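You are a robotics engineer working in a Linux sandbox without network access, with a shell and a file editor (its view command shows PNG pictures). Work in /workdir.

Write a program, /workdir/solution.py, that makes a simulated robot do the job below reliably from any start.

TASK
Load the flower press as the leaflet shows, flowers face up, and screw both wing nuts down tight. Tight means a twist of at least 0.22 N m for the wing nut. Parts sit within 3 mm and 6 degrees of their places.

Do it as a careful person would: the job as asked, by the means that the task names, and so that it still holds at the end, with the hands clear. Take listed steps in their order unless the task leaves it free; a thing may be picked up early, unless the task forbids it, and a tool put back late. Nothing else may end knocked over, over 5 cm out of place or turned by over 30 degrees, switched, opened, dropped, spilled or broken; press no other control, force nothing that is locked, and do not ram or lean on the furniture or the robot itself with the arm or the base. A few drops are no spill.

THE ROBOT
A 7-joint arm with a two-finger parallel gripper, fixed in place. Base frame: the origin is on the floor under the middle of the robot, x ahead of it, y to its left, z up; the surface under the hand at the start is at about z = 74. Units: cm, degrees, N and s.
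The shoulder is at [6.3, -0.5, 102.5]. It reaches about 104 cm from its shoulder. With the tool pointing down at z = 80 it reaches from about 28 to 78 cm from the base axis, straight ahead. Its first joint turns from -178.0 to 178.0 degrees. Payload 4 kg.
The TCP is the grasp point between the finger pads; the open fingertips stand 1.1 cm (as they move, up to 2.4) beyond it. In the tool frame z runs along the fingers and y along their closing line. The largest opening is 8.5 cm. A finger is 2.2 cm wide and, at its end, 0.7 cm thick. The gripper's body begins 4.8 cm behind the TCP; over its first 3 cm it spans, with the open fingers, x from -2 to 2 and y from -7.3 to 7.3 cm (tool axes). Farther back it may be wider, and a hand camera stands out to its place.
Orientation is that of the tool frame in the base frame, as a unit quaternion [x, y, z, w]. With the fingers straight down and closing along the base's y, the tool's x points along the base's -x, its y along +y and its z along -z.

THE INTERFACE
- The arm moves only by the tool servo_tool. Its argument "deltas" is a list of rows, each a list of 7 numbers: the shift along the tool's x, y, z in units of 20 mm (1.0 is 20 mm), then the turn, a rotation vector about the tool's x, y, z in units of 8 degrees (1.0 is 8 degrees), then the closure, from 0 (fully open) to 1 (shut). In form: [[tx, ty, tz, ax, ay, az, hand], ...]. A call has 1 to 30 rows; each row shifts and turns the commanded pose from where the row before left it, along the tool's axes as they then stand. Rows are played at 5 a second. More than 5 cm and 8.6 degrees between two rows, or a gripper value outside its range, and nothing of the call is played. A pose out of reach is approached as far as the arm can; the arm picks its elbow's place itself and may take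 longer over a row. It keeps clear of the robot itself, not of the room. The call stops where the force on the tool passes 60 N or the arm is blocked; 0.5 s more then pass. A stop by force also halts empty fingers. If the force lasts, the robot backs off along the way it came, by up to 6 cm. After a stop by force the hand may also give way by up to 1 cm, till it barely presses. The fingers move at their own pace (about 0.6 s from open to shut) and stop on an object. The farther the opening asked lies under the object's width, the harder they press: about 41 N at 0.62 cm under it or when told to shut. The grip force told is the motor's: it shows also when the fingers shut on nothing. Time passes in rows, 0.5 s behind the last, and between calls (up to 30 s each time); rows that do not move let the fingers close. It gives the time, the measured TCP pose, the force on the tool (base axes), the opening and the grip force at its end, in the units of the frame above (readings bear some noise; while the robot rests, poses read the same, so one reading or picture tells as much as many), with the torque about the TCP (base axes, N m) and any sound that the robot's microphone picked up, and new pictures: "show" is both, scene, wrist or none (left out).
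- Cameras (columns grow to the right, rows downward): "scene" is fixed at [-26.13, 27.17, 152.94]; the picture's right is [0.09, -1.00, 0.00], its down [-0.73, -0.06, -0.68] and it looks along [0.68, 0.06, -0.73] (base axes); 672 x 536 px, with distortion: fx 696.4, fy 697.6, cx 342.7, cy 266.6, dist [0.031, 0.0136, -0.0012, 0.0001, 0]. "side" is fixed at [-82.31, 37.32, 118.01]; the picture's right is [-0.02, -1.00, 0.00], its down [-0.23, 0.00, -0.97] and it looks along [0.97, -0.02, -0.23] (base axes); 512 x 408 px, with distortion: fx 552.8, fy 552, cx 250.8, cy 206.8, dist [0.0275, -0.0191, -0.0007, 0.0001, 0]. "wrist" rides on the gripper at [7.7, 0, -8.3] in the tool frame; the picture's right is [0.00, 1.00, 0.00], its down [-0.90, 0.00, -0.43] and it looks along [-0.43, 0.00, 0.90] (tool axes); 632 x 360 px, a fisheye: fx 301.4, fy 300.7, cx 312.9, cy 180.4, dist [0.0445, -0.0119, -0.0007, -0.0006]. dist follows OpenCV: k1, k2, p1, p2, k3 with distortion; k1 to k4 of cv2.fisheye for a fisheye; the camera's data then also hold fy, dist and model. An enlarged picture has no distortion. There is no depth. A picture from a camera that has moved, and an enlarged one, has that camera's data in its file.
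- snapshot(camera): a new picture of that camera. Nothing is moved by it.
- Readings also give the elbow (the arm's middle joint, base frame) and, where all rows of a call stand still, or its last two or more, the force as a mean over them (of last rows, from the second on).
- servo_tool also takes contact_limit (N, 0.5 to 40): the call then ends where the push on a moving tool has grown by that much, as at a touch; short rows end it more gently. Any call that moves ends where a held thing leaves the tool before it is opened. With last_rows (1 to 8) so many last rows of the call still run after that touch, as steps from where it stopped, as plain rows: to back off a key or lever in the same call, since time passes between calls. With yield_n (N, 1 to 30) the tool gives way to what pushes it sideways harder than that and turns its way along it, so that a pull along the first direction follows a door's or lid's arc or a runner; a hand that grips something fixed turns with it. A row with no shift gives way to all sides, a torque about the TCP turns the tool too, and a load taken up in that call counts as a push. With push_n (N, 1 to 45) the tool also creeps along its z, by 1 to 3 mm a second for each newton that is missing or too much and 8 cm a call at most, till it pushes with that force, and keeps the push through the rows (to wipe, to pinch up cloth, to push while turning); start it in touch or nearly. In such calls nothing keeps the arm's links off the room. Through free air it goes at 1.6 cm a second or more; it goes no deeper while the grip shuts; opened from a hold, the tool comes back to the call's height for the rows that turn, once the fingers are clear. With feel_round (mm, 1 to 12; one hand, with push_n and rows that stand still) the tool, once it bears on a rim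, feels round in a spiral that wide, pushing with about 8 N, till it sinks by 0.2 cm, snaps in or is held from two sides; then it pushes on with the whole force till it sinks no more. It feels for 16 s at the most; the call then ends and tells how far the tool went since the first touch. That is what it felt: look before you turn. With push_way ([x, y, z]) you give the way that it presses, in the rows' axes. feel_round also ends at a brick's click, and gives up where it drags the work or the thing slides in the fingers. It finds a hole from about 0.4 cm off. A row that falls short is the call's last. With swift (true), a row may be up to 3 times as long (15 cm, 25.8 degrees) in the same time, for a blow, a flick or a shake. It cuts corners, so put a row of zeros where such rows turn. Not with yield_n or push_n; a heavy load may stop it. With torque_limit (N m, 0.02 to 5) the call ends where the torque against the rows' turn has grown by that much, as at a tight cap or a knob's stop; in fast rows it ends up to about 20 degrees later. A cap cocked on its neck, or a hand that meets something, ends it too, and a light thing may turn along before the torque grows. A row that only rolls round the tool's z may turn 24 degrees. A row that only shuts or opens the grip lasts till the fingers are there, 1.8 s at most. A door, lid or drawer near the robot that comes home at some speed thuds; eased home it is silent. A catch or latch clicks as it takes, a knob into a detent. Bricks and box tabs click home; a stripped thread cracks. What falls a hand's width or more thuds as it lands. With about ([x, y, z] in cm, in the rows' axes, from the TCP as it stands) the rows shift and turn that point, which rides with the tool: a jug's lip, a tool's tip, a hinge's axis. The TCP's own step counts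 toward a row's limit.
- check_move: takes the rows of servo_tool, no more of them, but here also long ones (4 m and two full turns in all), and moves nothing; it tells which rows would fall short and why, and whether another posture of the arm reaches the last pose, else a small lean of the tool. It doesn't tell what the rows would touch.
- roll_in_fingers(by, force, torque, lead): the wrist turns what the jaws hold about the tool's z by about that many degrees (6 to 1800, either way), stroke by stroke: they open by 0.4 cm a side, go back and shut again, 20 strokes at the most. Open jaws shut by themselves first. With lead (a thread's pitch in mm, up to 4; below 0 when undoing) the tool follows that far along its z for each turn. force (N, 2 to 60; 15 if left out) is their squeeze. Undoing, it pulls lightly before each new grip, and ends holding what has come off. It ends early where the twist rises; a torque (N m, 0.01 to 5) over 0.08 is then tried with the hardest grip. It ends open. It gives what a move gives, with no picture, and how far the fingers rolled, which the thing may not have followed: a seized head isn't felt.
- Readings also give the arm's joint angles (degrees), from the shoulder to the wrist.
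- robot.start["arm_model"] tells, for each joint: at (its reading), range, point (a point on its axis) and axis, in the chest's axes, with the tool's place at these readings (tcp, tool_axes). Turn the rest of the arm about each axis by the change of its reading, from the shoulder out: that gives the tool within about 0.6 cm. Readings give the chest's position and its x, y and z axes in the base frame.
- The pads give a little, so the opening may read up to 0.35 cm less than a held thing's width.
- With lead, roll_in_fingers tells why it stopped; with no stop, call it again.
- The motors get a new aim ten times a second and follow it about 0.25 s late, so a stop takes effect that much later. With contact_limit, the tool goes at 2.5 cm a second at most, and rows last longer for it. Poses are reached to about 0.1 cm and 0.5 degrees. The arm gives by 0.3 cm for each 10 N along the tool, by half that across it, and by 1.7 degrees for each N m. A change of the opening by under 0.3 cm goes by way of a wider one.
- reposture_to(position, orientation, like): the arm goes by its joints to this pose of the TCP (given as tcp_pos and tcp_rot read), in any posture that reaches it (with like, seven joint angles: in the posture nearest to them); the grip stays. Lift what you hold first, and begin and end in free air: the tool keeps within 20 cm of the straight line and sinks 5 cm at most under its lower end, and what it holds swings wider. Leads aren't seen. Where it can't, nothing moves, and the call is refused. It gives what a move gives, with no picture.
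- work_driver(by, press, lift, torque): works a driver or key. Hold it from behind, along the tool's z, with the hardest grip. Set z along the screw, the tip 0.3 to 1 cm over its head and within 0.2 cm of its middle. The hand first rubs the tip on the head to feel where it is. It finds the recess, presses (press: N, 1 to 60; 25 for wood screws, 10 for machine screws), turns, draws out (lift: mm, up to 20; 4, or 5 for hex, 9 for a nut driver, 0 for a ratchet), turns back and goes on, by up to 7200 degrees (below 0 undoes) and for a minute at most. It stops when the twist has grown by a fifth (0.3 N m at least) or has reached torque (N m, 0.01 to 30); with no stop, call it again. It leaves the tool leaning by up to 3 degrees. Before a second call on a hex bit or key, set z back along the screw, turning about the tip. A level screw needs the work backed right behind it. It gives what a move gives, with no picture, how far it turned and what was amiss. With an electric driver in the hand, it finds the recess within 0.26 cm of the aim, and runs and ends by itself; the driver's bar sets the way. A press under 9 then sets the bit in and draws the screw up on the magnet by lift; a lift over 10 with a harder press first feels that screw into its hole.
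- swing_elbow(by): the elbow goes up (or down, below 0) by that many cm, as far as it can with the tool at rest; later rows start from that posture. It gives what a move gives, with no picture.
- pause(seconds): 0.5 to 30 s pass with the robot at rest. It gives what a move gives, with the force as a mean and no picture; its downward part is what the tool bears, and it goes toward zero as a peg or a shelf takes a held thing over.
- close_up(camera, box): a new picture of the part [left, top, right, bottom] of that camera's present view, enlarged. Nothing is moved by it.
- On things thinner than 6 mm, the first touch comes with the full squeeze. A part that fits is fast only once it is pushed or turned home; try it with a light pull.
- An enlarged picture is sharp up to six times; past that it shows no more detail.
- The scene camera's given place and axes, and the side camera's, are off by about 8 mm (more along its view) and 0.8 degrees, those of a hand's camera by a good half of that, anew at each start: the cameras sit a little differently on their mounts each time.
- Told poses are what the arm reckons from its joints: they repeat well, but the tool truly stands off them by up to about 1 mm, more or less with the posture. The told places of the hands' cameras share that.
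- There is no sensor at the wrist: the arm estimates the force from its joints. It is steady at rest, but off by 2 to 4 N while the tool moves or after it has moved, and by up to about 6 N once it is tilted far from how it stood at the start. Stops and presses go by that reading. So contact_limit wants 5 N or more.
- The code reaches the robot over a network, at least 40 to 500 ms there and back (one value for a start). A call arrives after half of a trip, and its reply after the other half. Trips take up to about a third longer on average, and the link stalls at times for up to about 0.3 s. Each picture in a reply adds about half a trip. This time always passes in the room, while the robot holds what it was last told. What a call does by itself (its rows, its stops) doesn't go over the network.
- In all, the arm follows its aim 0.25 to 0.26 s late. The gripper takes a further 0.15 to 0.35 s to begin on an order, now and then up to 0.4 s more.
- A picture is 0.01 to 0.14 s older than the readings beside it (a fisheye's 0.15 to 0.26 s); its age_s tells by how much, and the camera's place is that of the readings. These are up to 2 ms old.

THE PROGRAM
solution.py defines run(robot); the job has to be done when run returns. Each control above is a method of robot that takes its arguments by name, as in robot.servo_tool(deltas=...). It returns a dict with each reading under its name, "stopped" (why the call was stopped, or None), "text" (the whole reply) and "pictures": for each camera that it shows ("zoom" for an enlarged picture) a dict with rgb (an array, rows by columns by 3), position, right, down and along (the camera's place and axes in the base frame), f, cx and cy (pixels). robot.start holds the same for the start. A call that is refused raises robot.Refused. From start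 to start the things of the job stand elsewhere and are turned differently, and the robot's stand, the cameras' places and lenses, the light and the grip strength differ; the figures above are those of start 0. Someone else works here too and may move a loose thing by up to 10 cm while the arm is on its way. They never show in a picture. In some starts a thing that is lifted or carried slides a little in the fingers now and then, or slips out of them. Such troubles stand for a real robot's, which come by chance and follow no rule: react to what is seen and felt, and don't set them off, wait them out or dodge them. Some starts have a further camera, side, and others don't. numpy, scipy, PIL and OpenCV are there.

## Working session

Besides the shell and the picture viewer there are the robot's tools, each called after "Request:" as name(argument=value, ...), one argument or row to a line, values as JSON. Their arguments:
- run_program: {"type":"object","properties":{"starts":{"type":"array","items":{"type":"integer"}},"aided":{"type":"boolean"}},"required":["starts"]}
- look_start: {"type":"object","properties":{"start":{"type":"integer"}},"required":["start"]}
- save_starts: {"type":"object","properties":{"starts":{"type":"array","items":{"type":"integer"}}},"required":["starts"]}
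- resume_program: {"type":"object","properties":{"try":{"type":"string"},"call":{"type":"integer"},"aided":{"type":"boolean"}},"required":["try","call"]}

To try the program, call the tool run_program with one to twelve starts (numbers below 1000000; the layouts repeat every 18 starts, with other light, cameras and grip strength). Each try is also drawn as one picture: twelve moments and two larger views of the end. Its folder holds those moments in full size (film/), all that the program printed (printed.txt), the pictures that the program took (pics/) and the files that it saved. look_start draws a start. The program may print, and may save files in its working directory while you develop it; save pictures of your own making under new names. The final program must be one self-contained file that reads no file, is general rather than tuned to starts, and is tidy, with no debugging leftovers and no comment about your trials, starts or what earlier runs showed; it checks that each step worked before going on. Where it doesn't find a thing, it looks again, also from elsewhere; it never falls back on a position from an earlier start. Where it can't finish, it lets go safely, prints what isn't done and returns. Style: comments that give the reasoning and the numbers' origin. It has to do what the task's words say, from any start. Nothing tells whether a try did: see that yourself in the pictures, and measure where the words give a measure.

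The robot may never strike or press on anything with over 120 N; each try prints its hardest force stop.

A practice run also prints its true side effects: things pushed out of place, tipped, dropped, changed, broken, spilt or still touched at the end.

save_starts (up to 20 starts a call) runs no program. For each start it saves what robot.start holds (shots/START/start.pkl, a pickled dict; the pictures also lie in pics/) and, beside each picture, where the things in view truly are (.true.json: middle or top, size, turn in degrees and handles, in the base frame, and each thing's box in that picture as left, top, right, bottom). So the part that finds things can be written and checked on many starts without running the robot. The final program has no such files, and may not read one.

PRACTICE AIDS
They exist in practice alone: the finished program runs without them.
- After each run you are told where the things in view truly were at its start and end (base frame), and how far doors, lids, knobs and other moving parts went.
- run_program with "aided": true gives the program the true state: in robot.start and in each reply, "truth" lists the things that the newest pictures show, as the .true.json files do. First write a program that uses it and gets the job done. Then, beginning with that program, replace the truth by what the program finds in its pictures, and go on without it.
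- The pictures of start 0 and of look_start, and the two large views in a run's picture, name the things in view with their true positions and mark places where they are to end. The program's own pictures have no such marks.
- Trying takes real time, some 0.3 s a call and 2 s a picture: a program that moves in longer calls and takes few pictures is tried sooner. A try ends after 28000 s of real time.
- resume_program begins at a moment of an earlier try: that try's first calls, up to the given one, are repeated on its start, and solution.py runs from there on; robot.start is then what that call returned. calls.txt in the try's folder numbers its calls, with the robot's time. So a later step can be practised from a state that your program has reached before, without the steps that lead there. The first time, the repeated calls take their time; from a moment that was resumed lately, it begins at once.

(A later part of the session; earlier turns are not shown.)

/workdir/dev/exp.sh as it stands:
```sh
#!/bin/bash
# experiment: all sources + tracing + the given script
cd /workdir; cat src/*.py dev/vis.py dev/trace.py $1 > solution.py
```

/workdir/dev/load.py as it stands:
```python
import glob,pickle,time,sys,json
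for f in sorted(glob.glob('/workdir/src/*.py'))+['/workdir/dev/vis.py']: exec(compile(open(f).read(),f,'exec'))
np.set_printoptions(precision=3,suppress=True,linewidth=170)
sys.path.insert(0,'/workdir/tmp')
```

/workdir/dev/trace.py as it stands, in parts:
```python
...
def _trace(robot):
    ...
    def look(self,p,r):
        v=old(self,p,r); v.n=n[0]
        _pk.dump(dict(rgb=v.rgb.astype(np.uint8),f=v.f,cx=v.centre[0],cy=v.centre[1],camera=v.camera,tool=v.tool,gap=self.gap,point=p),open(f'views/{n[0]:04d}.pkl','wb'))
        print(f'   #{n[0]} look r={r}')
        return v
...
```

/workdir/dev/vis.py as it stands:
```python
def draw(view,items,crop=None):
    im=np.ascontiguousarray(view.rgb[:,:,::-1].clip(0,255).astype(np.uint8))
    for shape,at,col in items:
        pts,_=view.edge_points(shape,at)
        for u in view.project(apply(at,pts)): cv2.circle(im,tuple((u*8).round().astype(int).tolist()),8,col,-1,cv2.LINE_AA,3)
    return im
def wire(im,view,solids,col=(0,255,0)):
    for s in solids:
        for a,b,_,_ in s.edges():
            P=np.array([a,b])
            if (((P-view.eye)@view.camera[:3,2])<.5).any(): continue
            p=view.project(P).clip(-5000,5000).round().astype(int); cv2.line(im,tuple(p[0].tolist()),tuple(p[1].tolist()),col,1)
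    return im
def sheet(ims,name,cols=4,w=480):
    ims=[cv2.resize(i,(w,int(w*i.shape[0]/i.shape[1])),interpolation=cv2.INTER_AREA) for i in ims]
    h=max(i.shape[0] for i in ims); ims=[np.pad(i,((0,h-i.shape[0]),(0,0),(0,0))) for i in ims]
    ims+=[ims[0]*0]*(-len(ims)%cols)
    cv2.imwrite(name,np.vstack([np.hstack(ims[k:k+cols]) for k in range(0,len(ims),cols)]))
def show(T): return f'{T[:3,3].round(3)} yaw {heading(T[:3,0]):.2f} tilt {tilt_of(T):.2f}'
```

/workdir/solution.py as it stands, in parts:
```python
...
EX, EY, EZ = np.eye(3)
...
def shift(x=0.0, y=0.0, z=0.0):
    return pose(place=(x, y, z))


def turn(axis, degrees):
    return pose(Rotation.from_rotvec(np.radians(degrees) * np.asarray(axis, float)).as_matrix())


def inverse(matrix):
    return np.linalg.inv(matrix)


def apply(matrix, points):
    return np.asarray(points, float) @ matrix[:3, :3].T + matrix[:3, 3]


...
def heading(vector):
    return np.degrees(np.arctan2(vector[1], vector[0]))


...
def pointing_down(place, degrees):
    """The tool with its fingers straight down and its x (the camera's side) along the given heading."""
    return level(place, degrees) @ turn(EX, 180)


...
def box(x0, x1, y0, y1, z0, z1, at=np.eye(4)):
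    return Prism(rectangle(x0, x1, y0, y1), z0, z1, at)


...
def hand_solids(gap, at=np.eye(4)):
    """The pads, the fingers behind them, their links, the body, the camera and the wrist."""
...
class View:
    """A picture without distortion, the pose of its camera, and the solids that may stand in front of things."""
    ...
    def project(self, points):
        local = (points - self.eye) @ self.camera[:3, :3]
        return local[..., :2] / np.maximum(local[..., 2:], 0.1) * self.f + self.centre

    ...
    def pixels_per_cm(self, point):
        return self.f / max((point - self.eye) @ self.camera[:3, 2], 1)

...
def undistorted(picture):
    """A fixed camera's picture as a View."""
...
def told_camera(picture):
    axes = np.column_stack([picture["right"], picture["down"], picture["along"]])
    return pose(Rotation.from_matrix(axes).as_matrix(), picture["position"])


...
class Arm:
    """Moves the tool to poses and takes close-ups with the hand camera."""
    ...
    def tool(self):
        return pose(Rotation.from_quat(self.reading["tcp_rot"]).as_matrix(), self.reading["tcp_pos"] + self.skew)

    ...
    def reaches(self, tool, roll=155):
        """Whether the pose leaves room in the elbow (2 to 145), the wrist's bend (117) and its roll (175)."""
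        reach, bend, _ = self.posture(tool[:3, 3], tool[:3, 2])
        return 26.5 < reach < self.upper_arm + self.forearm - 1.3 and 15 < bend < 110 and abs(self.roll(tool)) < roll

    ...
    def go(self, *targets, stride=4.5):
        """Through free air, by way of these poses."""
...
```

View /workdir/runs/004_start0/sheet.png

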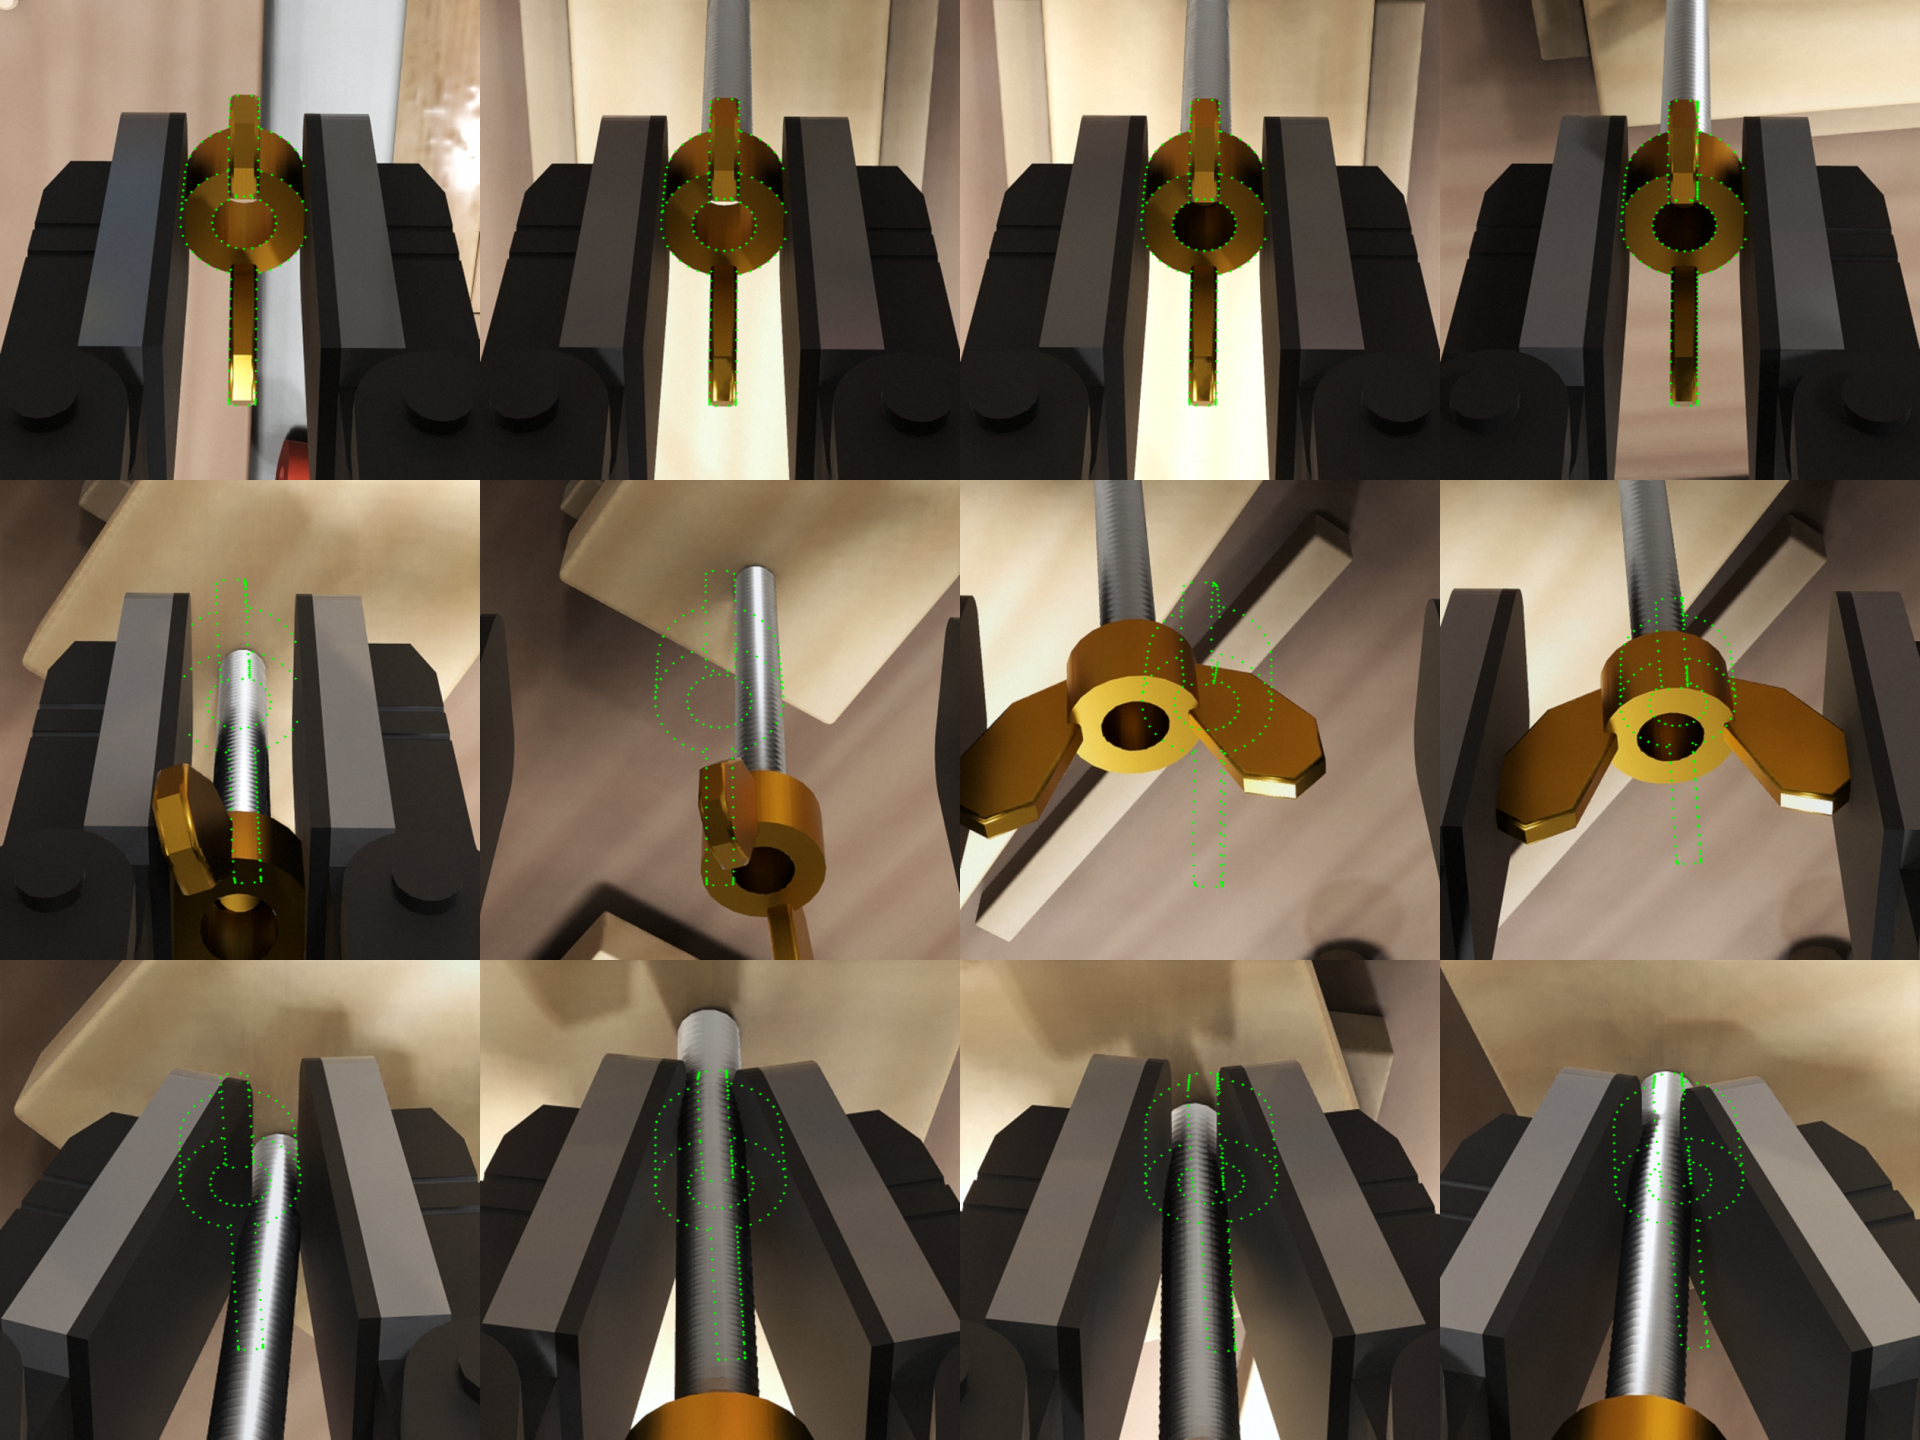

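```bash
cd /workdir
cat > dev/e2.py <<'E'
def run(robot):
    np.set_printoptions(precision=3,suppress=True,linewidth=170)
    truth=robot.start['truth']; start=robot.start
    robot=_trace(robot); A=Arm(robot)
    b=[t for t in truth if t['name']=='blue flower card'][0]
    B=shift(*b['centre'][:2],75.2)@turn(EZ,-45)@shift(-22.5,17.8); iB=inverse(B)
    D=lambda x,y,z,h: B@pointing_down((x,y,z),h)
    A.go(D(0,-12,22,90)); A.look(apply(B,[0,-8,0]),30)
    cam='side' if 'side' in start['pictures'] else 'scene'; v=undistorted(start['pictures'][cam])
    d=v.eye-A.tool[:3,3]
    for h in (heading(d)+90,heading(d)-90):
        T=pointing_down(A.tool[:3,3],h)
        if A.reaches(T): A.go(T); break
    u=v.project(apply(A.tool,[0,0,-10])); r=15*v.pixels_per_cm(A.tool[:3,3])
    p=robot.close_up(camera=cam,box=[int(max(0,x)) for x in (*(u-r),*(u+r))])['pictures']['zoom']
    v=View(p,told_camera(p)); im=draw(v,[]); cv2.imwrite('hand.png',np.hstack([im,wire(im.copy(),v,hand_solids(8.5,A.tool)+[box(6.2,9.2,-1.5,1.5,-11,-7.5,A.tool)])]))
    for t in truth:
        if t['name'] in('wing nut','rubber buffer') and (t['centre'][2]<75.5 or t['tilt']):
            p=apply(iB,t['centre'])
            for dy in (-3.5,3.5):
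                A.go(D(p[0]+dy,p[1]-2,7,90)); A.look(np.array(t['centre']),3)
    A.go(D(0,-12,15,90))
    for x in (-16,16):
        A.go(D(x,-12,20,90)); A.look(apply(B,[x,-4,0]),30)
E
dev/exp.sh dev/e2.py
```

```text
(no output)
```

Request:
run_program(
  starts=[3,10,11,13,7],
  aided=true,
)

```text
start 3: the program ran to its end; ended at 29 s after 21 calls; force stops 0; side effects: none; picture: runs/005_start3/film.png
truly, at the start (base frame, cm): felt pad middle [14.3, 49.6, 76.2], turned -45.0 degrees; yellow flower card middle [51.8, 23.5, 76.1], turned -45.0 degrees; felt pad middle [19.9, 55.3, 76.2], turned -45.0 degrees; blue flower card middle [46.1, 17.8, 76.1], turned -45.0 degrees; felt pad middle [25.6, 61.0, 76.2], turned -45.0 degrees; pink flower card middle [57.4, 29.1, 76.1], turned -45.0 degrees; felt pad middle [31.3, 66.6, 76.2], turned -45.0 degrees; press lid middle [63.1, 34.8, 76.5], turned -45.0 degrees; rubber buffer middle [45.5, 31.6, 75.6], turned -67.0 degrees; washer middle [34.1, 41.6, 76.2], turned 135.0 degrees; rubber buffer middle [31.5, 25.8, 74.4], turned -36.0 degrees; washer middle [38.0, 37.6, 76.2], turned 135.0 degrees; wing nut middle [26.7, 29.9, 74.9], turned -17.0 degrees; wing nut middle [22.1, 34.8, 75.1], turned 25.0 degrees; press base middle [42.8, 46.3, 78.5], turned -45.0 degrees; linen cloth middle [82.7, 22.0, 75.6], its own corners [[94.6, 20.0, 74.1], [85.0, 22.5, 74.1], [73.1, 23.6, 74.1], [74.4, 13.7, 74.1]], 26% lying open
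truly, at the end (base frame, cm): felt pad middle [14.3, 49.6, 76.2], turned -45.0 degrees; yellow flower card middle [51.8, 23.5, 76.1], turned -45.0 degrees; felt pad middle [19.9, 55.3, 76.2], turned -45.0 degrees; blue flower card middle [46.1, 17.8, 76.1], turned -45.0 degrees; felt pad middle [25.6, 61.0, 76.2], turned -45.0 degrees; pink flower card middle [57.4, 29.1, 76.1], turned -45.0 degrees; felt pad middle [31.3, 66.6, 76.2], turned -45.0 degrees; press lid middle [63.1, 34.8, 76.5], turned -45.0 degrees; rubber buffer middle [45.5, 31.6, 75.6], turned -67.0 degrees; washer middle [34.1, 41.6, 76.2], turned 135.0 degrees; rubber buffer middle [31.5, 25.8, 74.4], turned -36.0 degrees; washer middle [38.0, 37.6, 76.2], turned 135.0 degrees; wing nut middle [26.7, 29.9, 74.9], turned -17.0 degrees; wing nut middle [22.1, 34.8, 75.1], turned 25.0 degrees; press base middle [42.8, 46.3, 78.5], turned -45.0 degrees; press board middle [46.3, 49.9, 75.1], turned -45.0 degrees
   #1 t4.5 servo n=19  p[34.26, 37.85, 97.14] F[-1.4, 1.9, -1.8] T[-0.18, -0.37, 0.09] gap 8.5 0.0 j7 -14.2  
   #2 look r=30
   #3 t7.4 servo n=8  p[34.26, 37.82, 97.17] F[-2.3, 1.7, -1.5] T[-0.12, -0.37, 0.02] gap 8.5 0.1 j7 -57.5  
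   #5 t10.4 servo n=8  p[27.57, 26.86, 82.17] F[-1.2, 3.4, 0.2] T[-0.35, -0.2, 0.15] gap 8.5 0.1 j7 -17.9  
   #6 look r=3
   #7 t12.3 servo n=3  p[32.59, 21.95, 82.2] F[-2.2, 4.9, -1.4] T[-0.71, -0.33, -0.02] gap 8.5 0.0 j7 -6.6  
   #8 look r=3
   #9 t14.6 servo n=5  p[22.83, 31.02, 82.17] F[-0.6, 1.5, 0.6] T[-0.1, -0.34, 0.12] gap 8.5 0.1 j7 -28.3  
   #10 look r=3
   #11 t16.5 servo n=3  p[27.75, 25.96, 82.23] F[-2.7, 3.1, -0.1] T[-0.41, -0.34, 0.06] gap 8.5 0.1 j7 -16.8  
   #12 look r=3
   #13 t19.0 servo n=6  p[18.17, 35.9, 82.17] F[-1.7, 1.3, -1.5] T[-0.04, -0.28, 0.02] gap 8.5 0.0 j7 -37.0  
   #14 look r=3
   #15 t20.9 servo n=3  p[23.16, 30.87, 82.17] F[-1.0, 2.9, -0.5] T[-0.23, -0.29, 0.01] gap 8.5 0.0 j7 -26.9  
   #16 look r=3
   #17 t23.4 servo n=6  p[34.41, 37.8, 90.28] F[-1.8, 2.3, -0.2] T[-0.32, -0.42, 0.05] gap 8.5 0.0 j7 -15.9  
   #18 t25.4 servo n=6  p[22.95, 49.12, 95.12] F[-1.0, 1.0, -0.3] T[0.12, -0.34, -0.01] gap 8.5 0.1 j7 -33.1  
   #19 look r=30
   #20 t28.7 servo n=10  p[45.68, 26.57, 95.18] F[-3.0, 3.1, -0.3] T[-0.37, -0.54, 0.07] gap 8.5 0.2 j7 5.6  
   #21 look r=30

start 10: the program ran to its end; ended at 22 s after 13 calls; force stops 0; side effects: none; picture: runs/005_start10/film.png
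truly, at the start (base frame, cm): felt pad middle [17.8, 53.2, 76.2], turned -45.0 degrees; yellow flower card middle [55.3, 27.0, 76.1], turned -45.0 degrees; felt pad middle [23.5, 58.8, 76.2], turned -45.0 degrees; blue flower card middle [49.6, 21.4, 76.1], turned -45.0 degrees; felt pad middle [29.1, 64.5, 76.2], turned -45.0 degrees; pink flower card middle [61.0, 32.7, 76.1], turned -45.0 degrees; felt pad middle [34.8, 70.1, 76.2], turned -45.0 degrees; press lid middle [66.6, 38.3, 76.5], turned -45.0 degrees; rubber buffer middle [40.0, 37.2, 75.6], turned 58.0 degrees; washer middle [37.6, 45.1, 76.2], turned 135.0 degrees; rubber buffer middle [35.9, 48.4, 75.6], turned -167.0 degrees; washer middle [41.6, 41.2, 76.2], turned 135.0 degrees; wing nut middle [39.5, 26.4, 76.1], turned -109.0 degrees; wing nut middle [25.2, 38.0, 74.5], turned -67.0 degrees; press base middle [46.3, 49.9, 78.5], turned -45.0 degrees; press board middle [49.9, 53.4, 75.1], turned -45.0 degrees
truly, at the end (base frame, cm): felt pad middle [17.8, 53.2, 76.2], turned -45.0 degrees; yellow flower card middle [55.3, 27.0, 76.1], turned -45.0 degrees; felt pad middle [23.5, 58.8, 76.2], turned -45.0 degrees; blue flower card middle [49.6, 21.4, 76.1], turned -45.0 degrees; felt pad middle [29.1, 64.5, 76.2], turned -45.0 degrees; pink flower card middle [61.0, 32.7, 76.1], turned -45.0 degrees; felt pad middle [34.8, 70.1, 76.2], turned -45.0 degrees; press lid middle [66.6, 38.3, 76.5], turned -45.0 degrees; rubber buffer middle [40.0, 37.2, 75.6], turned 58.0 degrees; washer middle [37.6, 45.1, 76.2], turned 135.0 degrees; rubber buffer middle [35.9, 48.4, 75.6], turned -167.0 degrees; washer middle [41.6, 41.2, 76.2], turned 135.0 degrees; wing nut middle [39.5, 26.4, 76.1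], turned -109.0 degrees; wing nut middle [25.2, 38.0, 74.5], turned -67.0 degrees; press base middle [46.3, 49.9, 78.5], turned -45.0 degrees; press board middle [49.9, 53.4, 75.1], turned -45.0 degrees
   #1 t4.4 servo n=19  p[37.8, 41.37, 97.16] F[1.4, 1.7, 2.6] T[0.0, -0.16, 0.16] gap 8.53 0.2 j7 1.9  
   #2 look r=30
   #3 t9.4 servo n=21  p[37.84, 41.39, 97.24] F[1.9, 0.1, 1.5] T[0.01, 0.07, 0.07] gap 8.53 0.2 j7 -125.2  
   #5 t14.3 servo n=21  p[21.2, 39.08, 82.23] F[2.6, 0.3, 1.1] T[-0.03, 0.12, 0.05] gap 8.53 0.1 j7 -11.0  
   #6 look r=3
   #7 t15.6 servo n=3  p[26.28, 34.09, 82.25] F[0.3, -0.9, 0.4] T[0.28, -0.04, 0.3] gap 8.53 0.0 j7 -2.0  
   #8 look r=3
   #9 t17.5 servo n=6  p[37.83, 41.37, 90.17] F[0.8, -0.1, 0.3] T[0.03, -0.28, 0.08] gap 8.53 0.1 j7 1.5  
   #10 t19.3 servo n=6  p[26.32, 52.64, 95.26] F[0.6, 0.2, 1.4] T[0.15, -0.17, 0.22] gap 8.53 0.0 j7 -15.4  
   #11 look r=30
   #12 t22.0 servo n=10  p[49.06, 29.98, 95.09] F[-1.2, 0.0, 1.4] T[-0.02, -0.39, 0.06] gap 8.53 0.0 j7 19.3  
   #13 look r=30

start 11: the program ran to its end; ended at 26 s after 13 calls; force stops 0; side effects: none; picture: runs/005_start11/film.png
truly, at the start (base frame, cm): felt pad middle [21.4, 28.4, 76.2], turned -45.0 degrees; yellow flower card middle [58.8, 2.3, 76.1], turned -45.0 degrees; felt pad middle [27.0, 34.1, 76.2], turned -45.0 degrees; blue flower card middle [53.2, -3.4, 76.1], turned -45.0 degrees; felt pad middle [32.7, 39.7, 76.2], turned -45.0 degrees; pink flower card middle [64.5, 7.9, 76.1], turned -45.0 degrees; felt pad middle [38.3, 45.4, 76.2], turned -45.0 degrees; press lid middle [70.1, 13.6, 76.5], turned -45.0 degrees; rubber buffer middle [59.0, 17.2, 75.6], turned 139.0 degrees; washer middle [41.2, 20.4, 76.2],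 turned 135.0 degrees; rubber buffer middle [42.7, 3.0, 75.6], turned -13.0 degrees; washer middle [45.1, 16.4, 76.2], turned 135.0 degrees; wing nut middle [37.5, 12.2, 76.1], turned 40.0 degrees; wing nut middle [30.4, 12.4, 75.1], turned 45.0 degrees
truly, at the end (base frame, cm): felt pad middle [21.4, 28.4, 76.2], turned -45.0 degrees; yellow flower card middle [58.8, 2.3, 76.1], turned -45.0 degrees; felt pad middle [27.0, 34.1, 76.2], turned -45.0 degrees; blue flower card middle [53.2, -3.4, 76.1], turned -45.0 degrees; felt pad middle [32.7, 39.7, 76.2], turned -45.0 degrees; pink flower card middle [64.5, 7.9, 76.1], turned -45.0 degrees; felt pad middle [38.3, 45.4, 76.2], turned -45.0 degrees; press lid middle [70.1, 13.6, 76.5], turned -45.0 degrees; rubber buffer middle [59.0, 17.2, 75.6], turned 139.0 degrees; washer middle [41.2, 20.4, 76.2], turned 135.0 degrees; rubber buffer middle [42.7, 3.0, 75.6], turned -13.0 degrees; washer middle [45.1, 16.4, 76.2], turned 135.0 degrees; wing nut middle [37.5, 12.2, 76.1], turned 40.0 degrees; wing nut middle [30.4, 12.4, 75.1], turned 45.0 degrees; press base middle [49.9, 25.1, 78.5], turned -45.0 degrees; press board middle [53.4, 28.6, 75.1], turned -45.0 degrees
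   #1 t4.5 servo n=19  p[41.48, 16.56, 97.15] F[-1.4, 0.7, 1.2] T[-0.09, -0.17, 0.09] gap 8.5 0.1 j7 31.0  
   #2 look r=30
   #3 t10.0 servo n=21  p[41.46, 16.65, 97.28] F[-0.7, 0.9, 1.0] T[-0.16, -0.12, 0.04] gap 8.5 0.1 j7 -103.0  
   #5 t15.5 servo n=21  p[26.43, 13.42, 82.17] F[0.5, 0.1, -1.3] T[0.0, 0.04, -0.01] gap 8.5 0.2 j7 29.9  
   #6 look r=3
   #7 t17.4 servo n=3  p[31.44, 8.5, 82.22] F[-0.3, -0.1, 0.0] T[-0.04, -0.12, 0.04] gap 8.5 0.1 j7 42.8  
   #8 look r=3
   #9 t19.8 servo n=6  p[41.41, 16.76, 90.26] F[-2.2, 0.4, 0.4] T[-0.05, -0.33, 0.04] gap 8.5 0.0 j7 32.3  
   #10 t21.8 servo n=6  p[30.1, 27.91, 95.15] F[0.0, 1.1, 0.7] T[-0.11, -0.07, -0.01] gap 8.5 0.1 j7 2.0  
   #11 look r=30
   #12 t25.1 servo n=10  p[52.73, 5.32, 95.26] F[-1.1, 0.7, -1.2] T[-0.15, -0.11, 0.07] gap 8.5 0.1 j7 50.7  
   #13 look r=30

start 13: the program ran to its end; ended at 22 s after 13 calls; force stops 0; side effects: none; picture: runs/005_start13/film.png
truly, at the start (base frame, cm): felt pad middle [24.9, 46.1, 76.2], turned -45.0 degrees; yellow flower card middle [62.4, 19.9, 76.1], turned -45.0 degrees; felt pad middle [30.5, 51.8, 76.2], turned -45.0 degrees; blue flower card middle [56.7, 14.3, 76.1], turned -45.0 degrees; felt pad middle [36.2, 57.4, 76.2], turned -45.0 degrees; pink flower card middle [68.0, 25.6, 76.1], turned -45.0 degrees; felt pad middle [41.9, 63.1, 76.2], turned -45.0 degrees; press lid middle [73.7, 31.3, 76.5], turned -45.0 degrees; rubber buffer middle [46.7, 27.5, 75.6], turned 99.0 degrees; washer middle [44.7, 38.0, 76.2], turned 135.0 degrees; rubber buffer middle [80.5, 35.0, 75.6], turned 118.0 degrees; washer middle [48.6, 34.1, 76.2], turned 135.0 degrees; wing nut middle [58.4, 49.8, 76.1], turned 63.0 degrees; wing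 nut middle [41.3, 22.5, 75.1], turned 22.0 degrees
truly, at the end (base frame, cm): felt pad middle [24.9, 46.1, 76.2], turned -45.0 degrees; yellow flower card middle [62.4, 19.9, 76.1], turned -45.0 degrees; felt pad middle [30.5, 51.8, 76.2], turned -45.0 degrees; blue flower card middle [56.7, 14.3, 76.1], turned -45.0 degrees; felt pad middle [36.2, 57.4, 76.2], turned -45.0 degrees; pink flower card middle [68.0, 25.6, 76.1], turned -45.0 degrees; felt pad middle [41.9, 63.1, 76.2], turned -45.0 degrees; press lid middle [73.7, 31.3, 76.5], turned -45.0 degrees; rubber buffer middle [46.7, 27.5, 75.6], turned 99.0 degrees; washer middle [44.7, 38.0, 76.2], turned 135.0 degrees; rubber buffer middle [80.5, 35.0, 75.6], turned 118.0 degrees; washer middle [48.6, 34.1, 76.2], turned 135.0 degrees; wing nut middle [58.4, 49.8, 76.1], turned 63.0 degrees; wing nut middle [41.3, 22.5, 75.1], turned 22.0 degrees; press base middle [53.4, 42.8, 78.5], turned -45.0 degrees; press board middle [56.9, 46.3, 75.1], turned -45.0 degrees
   #1 t4.4 servo n=19  p[44.86, 34.38, 97.24] F[-1.3, -1.5, 0.7] T[0.21, -0.36, -0.11] gap 8.51 0.1 j7 -6.9  
   #2 look r=30
   #3 t9.4 servo n=21  p[44.83, 34.32, 97.24] F[-2.1, -1.7, 1.1] T[0.35, -0.37, -0.14] gap 8.51 0.1 j7 -139.5  
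   #5 t14.3 servo n=21  p[37.39, 23.56, 82.24] F[-0.5, -0.7, 0.5] T[0.21, -0.06, -0.05] gap 8.51 0.1 j7 -13.5  
   #6 look r=3
   #7 t15.7 servo n=3  p[42.37, 18.5, 82.18] F[0.3, 0.4, -0.4] T[0.02, -0.05, -0.05] gap 8.51 0.1 j7 -3.2  
   #8 look r=3
   #9 t17.6 servo n=6  p[44.79, 34.36, 90.23] F[-0.7, -0.2, 1.6] T[0.0, -0.23, -0.03] gap 8.51 0.1 j7 -10.8  
   #10 t19.4 servo n=6  p[33.6, 45.64, 95.18] F[-0.3, -1.0, 1.2] T[0.29, -0.21, -0.14] gap 8.51 0.0 j7 -26.3  
   #11 look r=30
   #12 t22.2 servo n=10  p[56.16, 22.87, 95.16] F[-0.7, -1.4, -0.2] T[0.36, 0.0, -0.19] gap 8.51 0.0 j7 8.2  
   #13 look r=30

start 7: the program ran to its end; ended at 23 s after 13 calls; force stops 0; side effects: none; picture: runs/005_start7/film.png
truly, at the start (base frame, cm): felt pad middle [24.9, 39.0, 76.2], turned -45.0 degrees; yellow flower card middle [62.4, 12.9, 76.1], turned -45.0 degrees; felt pad middle [30.5, 44.7, 76.2], turned -45.0 degrees; blue flower card middle [56.7, 7.2, 76.1], turned -45.0 degrees; felt pad middle [36.2, 50.3, 76.2], turned -45.0 degrees; pink flower card middle [68.0, 18.5, 76.1], turned -45.0 degrees; felt pad middle [41.9, 56.0, 76.2], turned -45.0 degrees; press lid middle [73.7, 24.2, 76.5], turned -45.0 degrees; rubber buffer middle [43.6, 36.3, 75.6], turned -9.0 degrees; washer middle [44.7, 31.0, 76.2], turned 135.0 degrees; rubber buffer middle [46.7, 15.8, 75.6], turned -81.0 degrees; washer middle [48.6, 27.0, 76.2], turned 135.0 degrees; wing nut middle [57.1, 24.3, 76.1], turned -115.0 degrees; wing nut middle [48.1, 8.5, 74.9], turned 149.0 degrees; press base middle [53.4, 35.7, 78.5], turned -45.0 degrees; press board middle [56.9, 39.2, 75.1], turned -45.0 degrees
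truly, at the end (base frame, cm): felt pad middle [24.9, 39.0, 76.2], turned -45.0 degrees; yellow flower card middle [62.4, 12.9, 76.1], turned -45.0 degrees; felt pad middle [30.5, 44.7, 76.2], turned -45.0 degrees; blue flower card middle [56.7, 7.2, 76.1], turned -45.0 degrees; felt pad middle [36.2, 50.3, 76.2], turned -45.0 degrees; pink flower card middle [68.0, 18.5, 76.1], turned -45.0 degrees; felt pad middle [41.9, 56.0, 76.2], turned -45.0 degrees; press lid middle [73.7, 24.2, 76.5], turned -45.0 degrees; rubber buffer middle [43.6, 36.3, 75.6], turned -9.0 degrees; washer middle [44.7, 31.0, 76.2], turned 135.0 degrees; rubber buffer middle [46.7, 15.8, 75.6], turned -81.0 degrees; washer middle [48.6, 27.0, 76.2], turned 135.0 degrees; wing nut middle [57.1, 24.3, 76.1], turned -115.0 degrees; wing nut middle [48.1, 8.5, 74.9], turned 149.0 degrees; press base middle [53.4, 35.7, 78.5], turned -45.0 degrees; press board middle [56.9, 39.2, 75.1], turned -45.0 degrees
   #1 t4.4 servo n=19  p[44.98, 27.17, 97.16] F[0.1, 0.1, -0.2] T[0.02, -0.07, 0.1] gap 8.51 0.0 j7 21.3  
   #2 look r=30
   #3 t9.2 servo n=20  p[44.92, 27.22, 97.21] F[0.5, 1.0, 0.4] T[-0.08, 0.06, 0.0] gap 8.51 0.1 j7 -102.2  
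   #5 t14.1 servo n=20  p[44.07, 9.56, 82.14] F[2.1, 0.7, -1.3] T[-0.03, 0.23, 0.02] gap 8.51 0.0 j7 45.4  
   #6 look r=3
   #7 t15.5 servo n=3  p[49.18, 4.57, 82.25] F[-0.4, 0.9, -1.2] T[-0.06, -0.04, 0.03] gap 8.51 0.1 j7 52.7  
   #8 look r=3
   #9 t17.9 servo n=8  p[44.96, 27.28, 90.19] F[1.7, -0.7, -0.2] T[0.1, 0.25, -0.03] gap 8.51 0.1 j7 20.6  
   #10 t19.7 servo n=6  p[33.57, 38.43, 95.15] F[1.0, -1.8, -0.1] T[0.28, 0.11, -0.03] gap 8.51 0.1 j7 -0.9  
   #11 look r=30
   #12 t22.5 servo n=10  p[56.23, 15.95, 95.11] F[0.5, -0.2, -1.5] T[0.13, -0.04, -0.04] gap 8.51 0.0 j7 38.0  
   #13 look r=30
```

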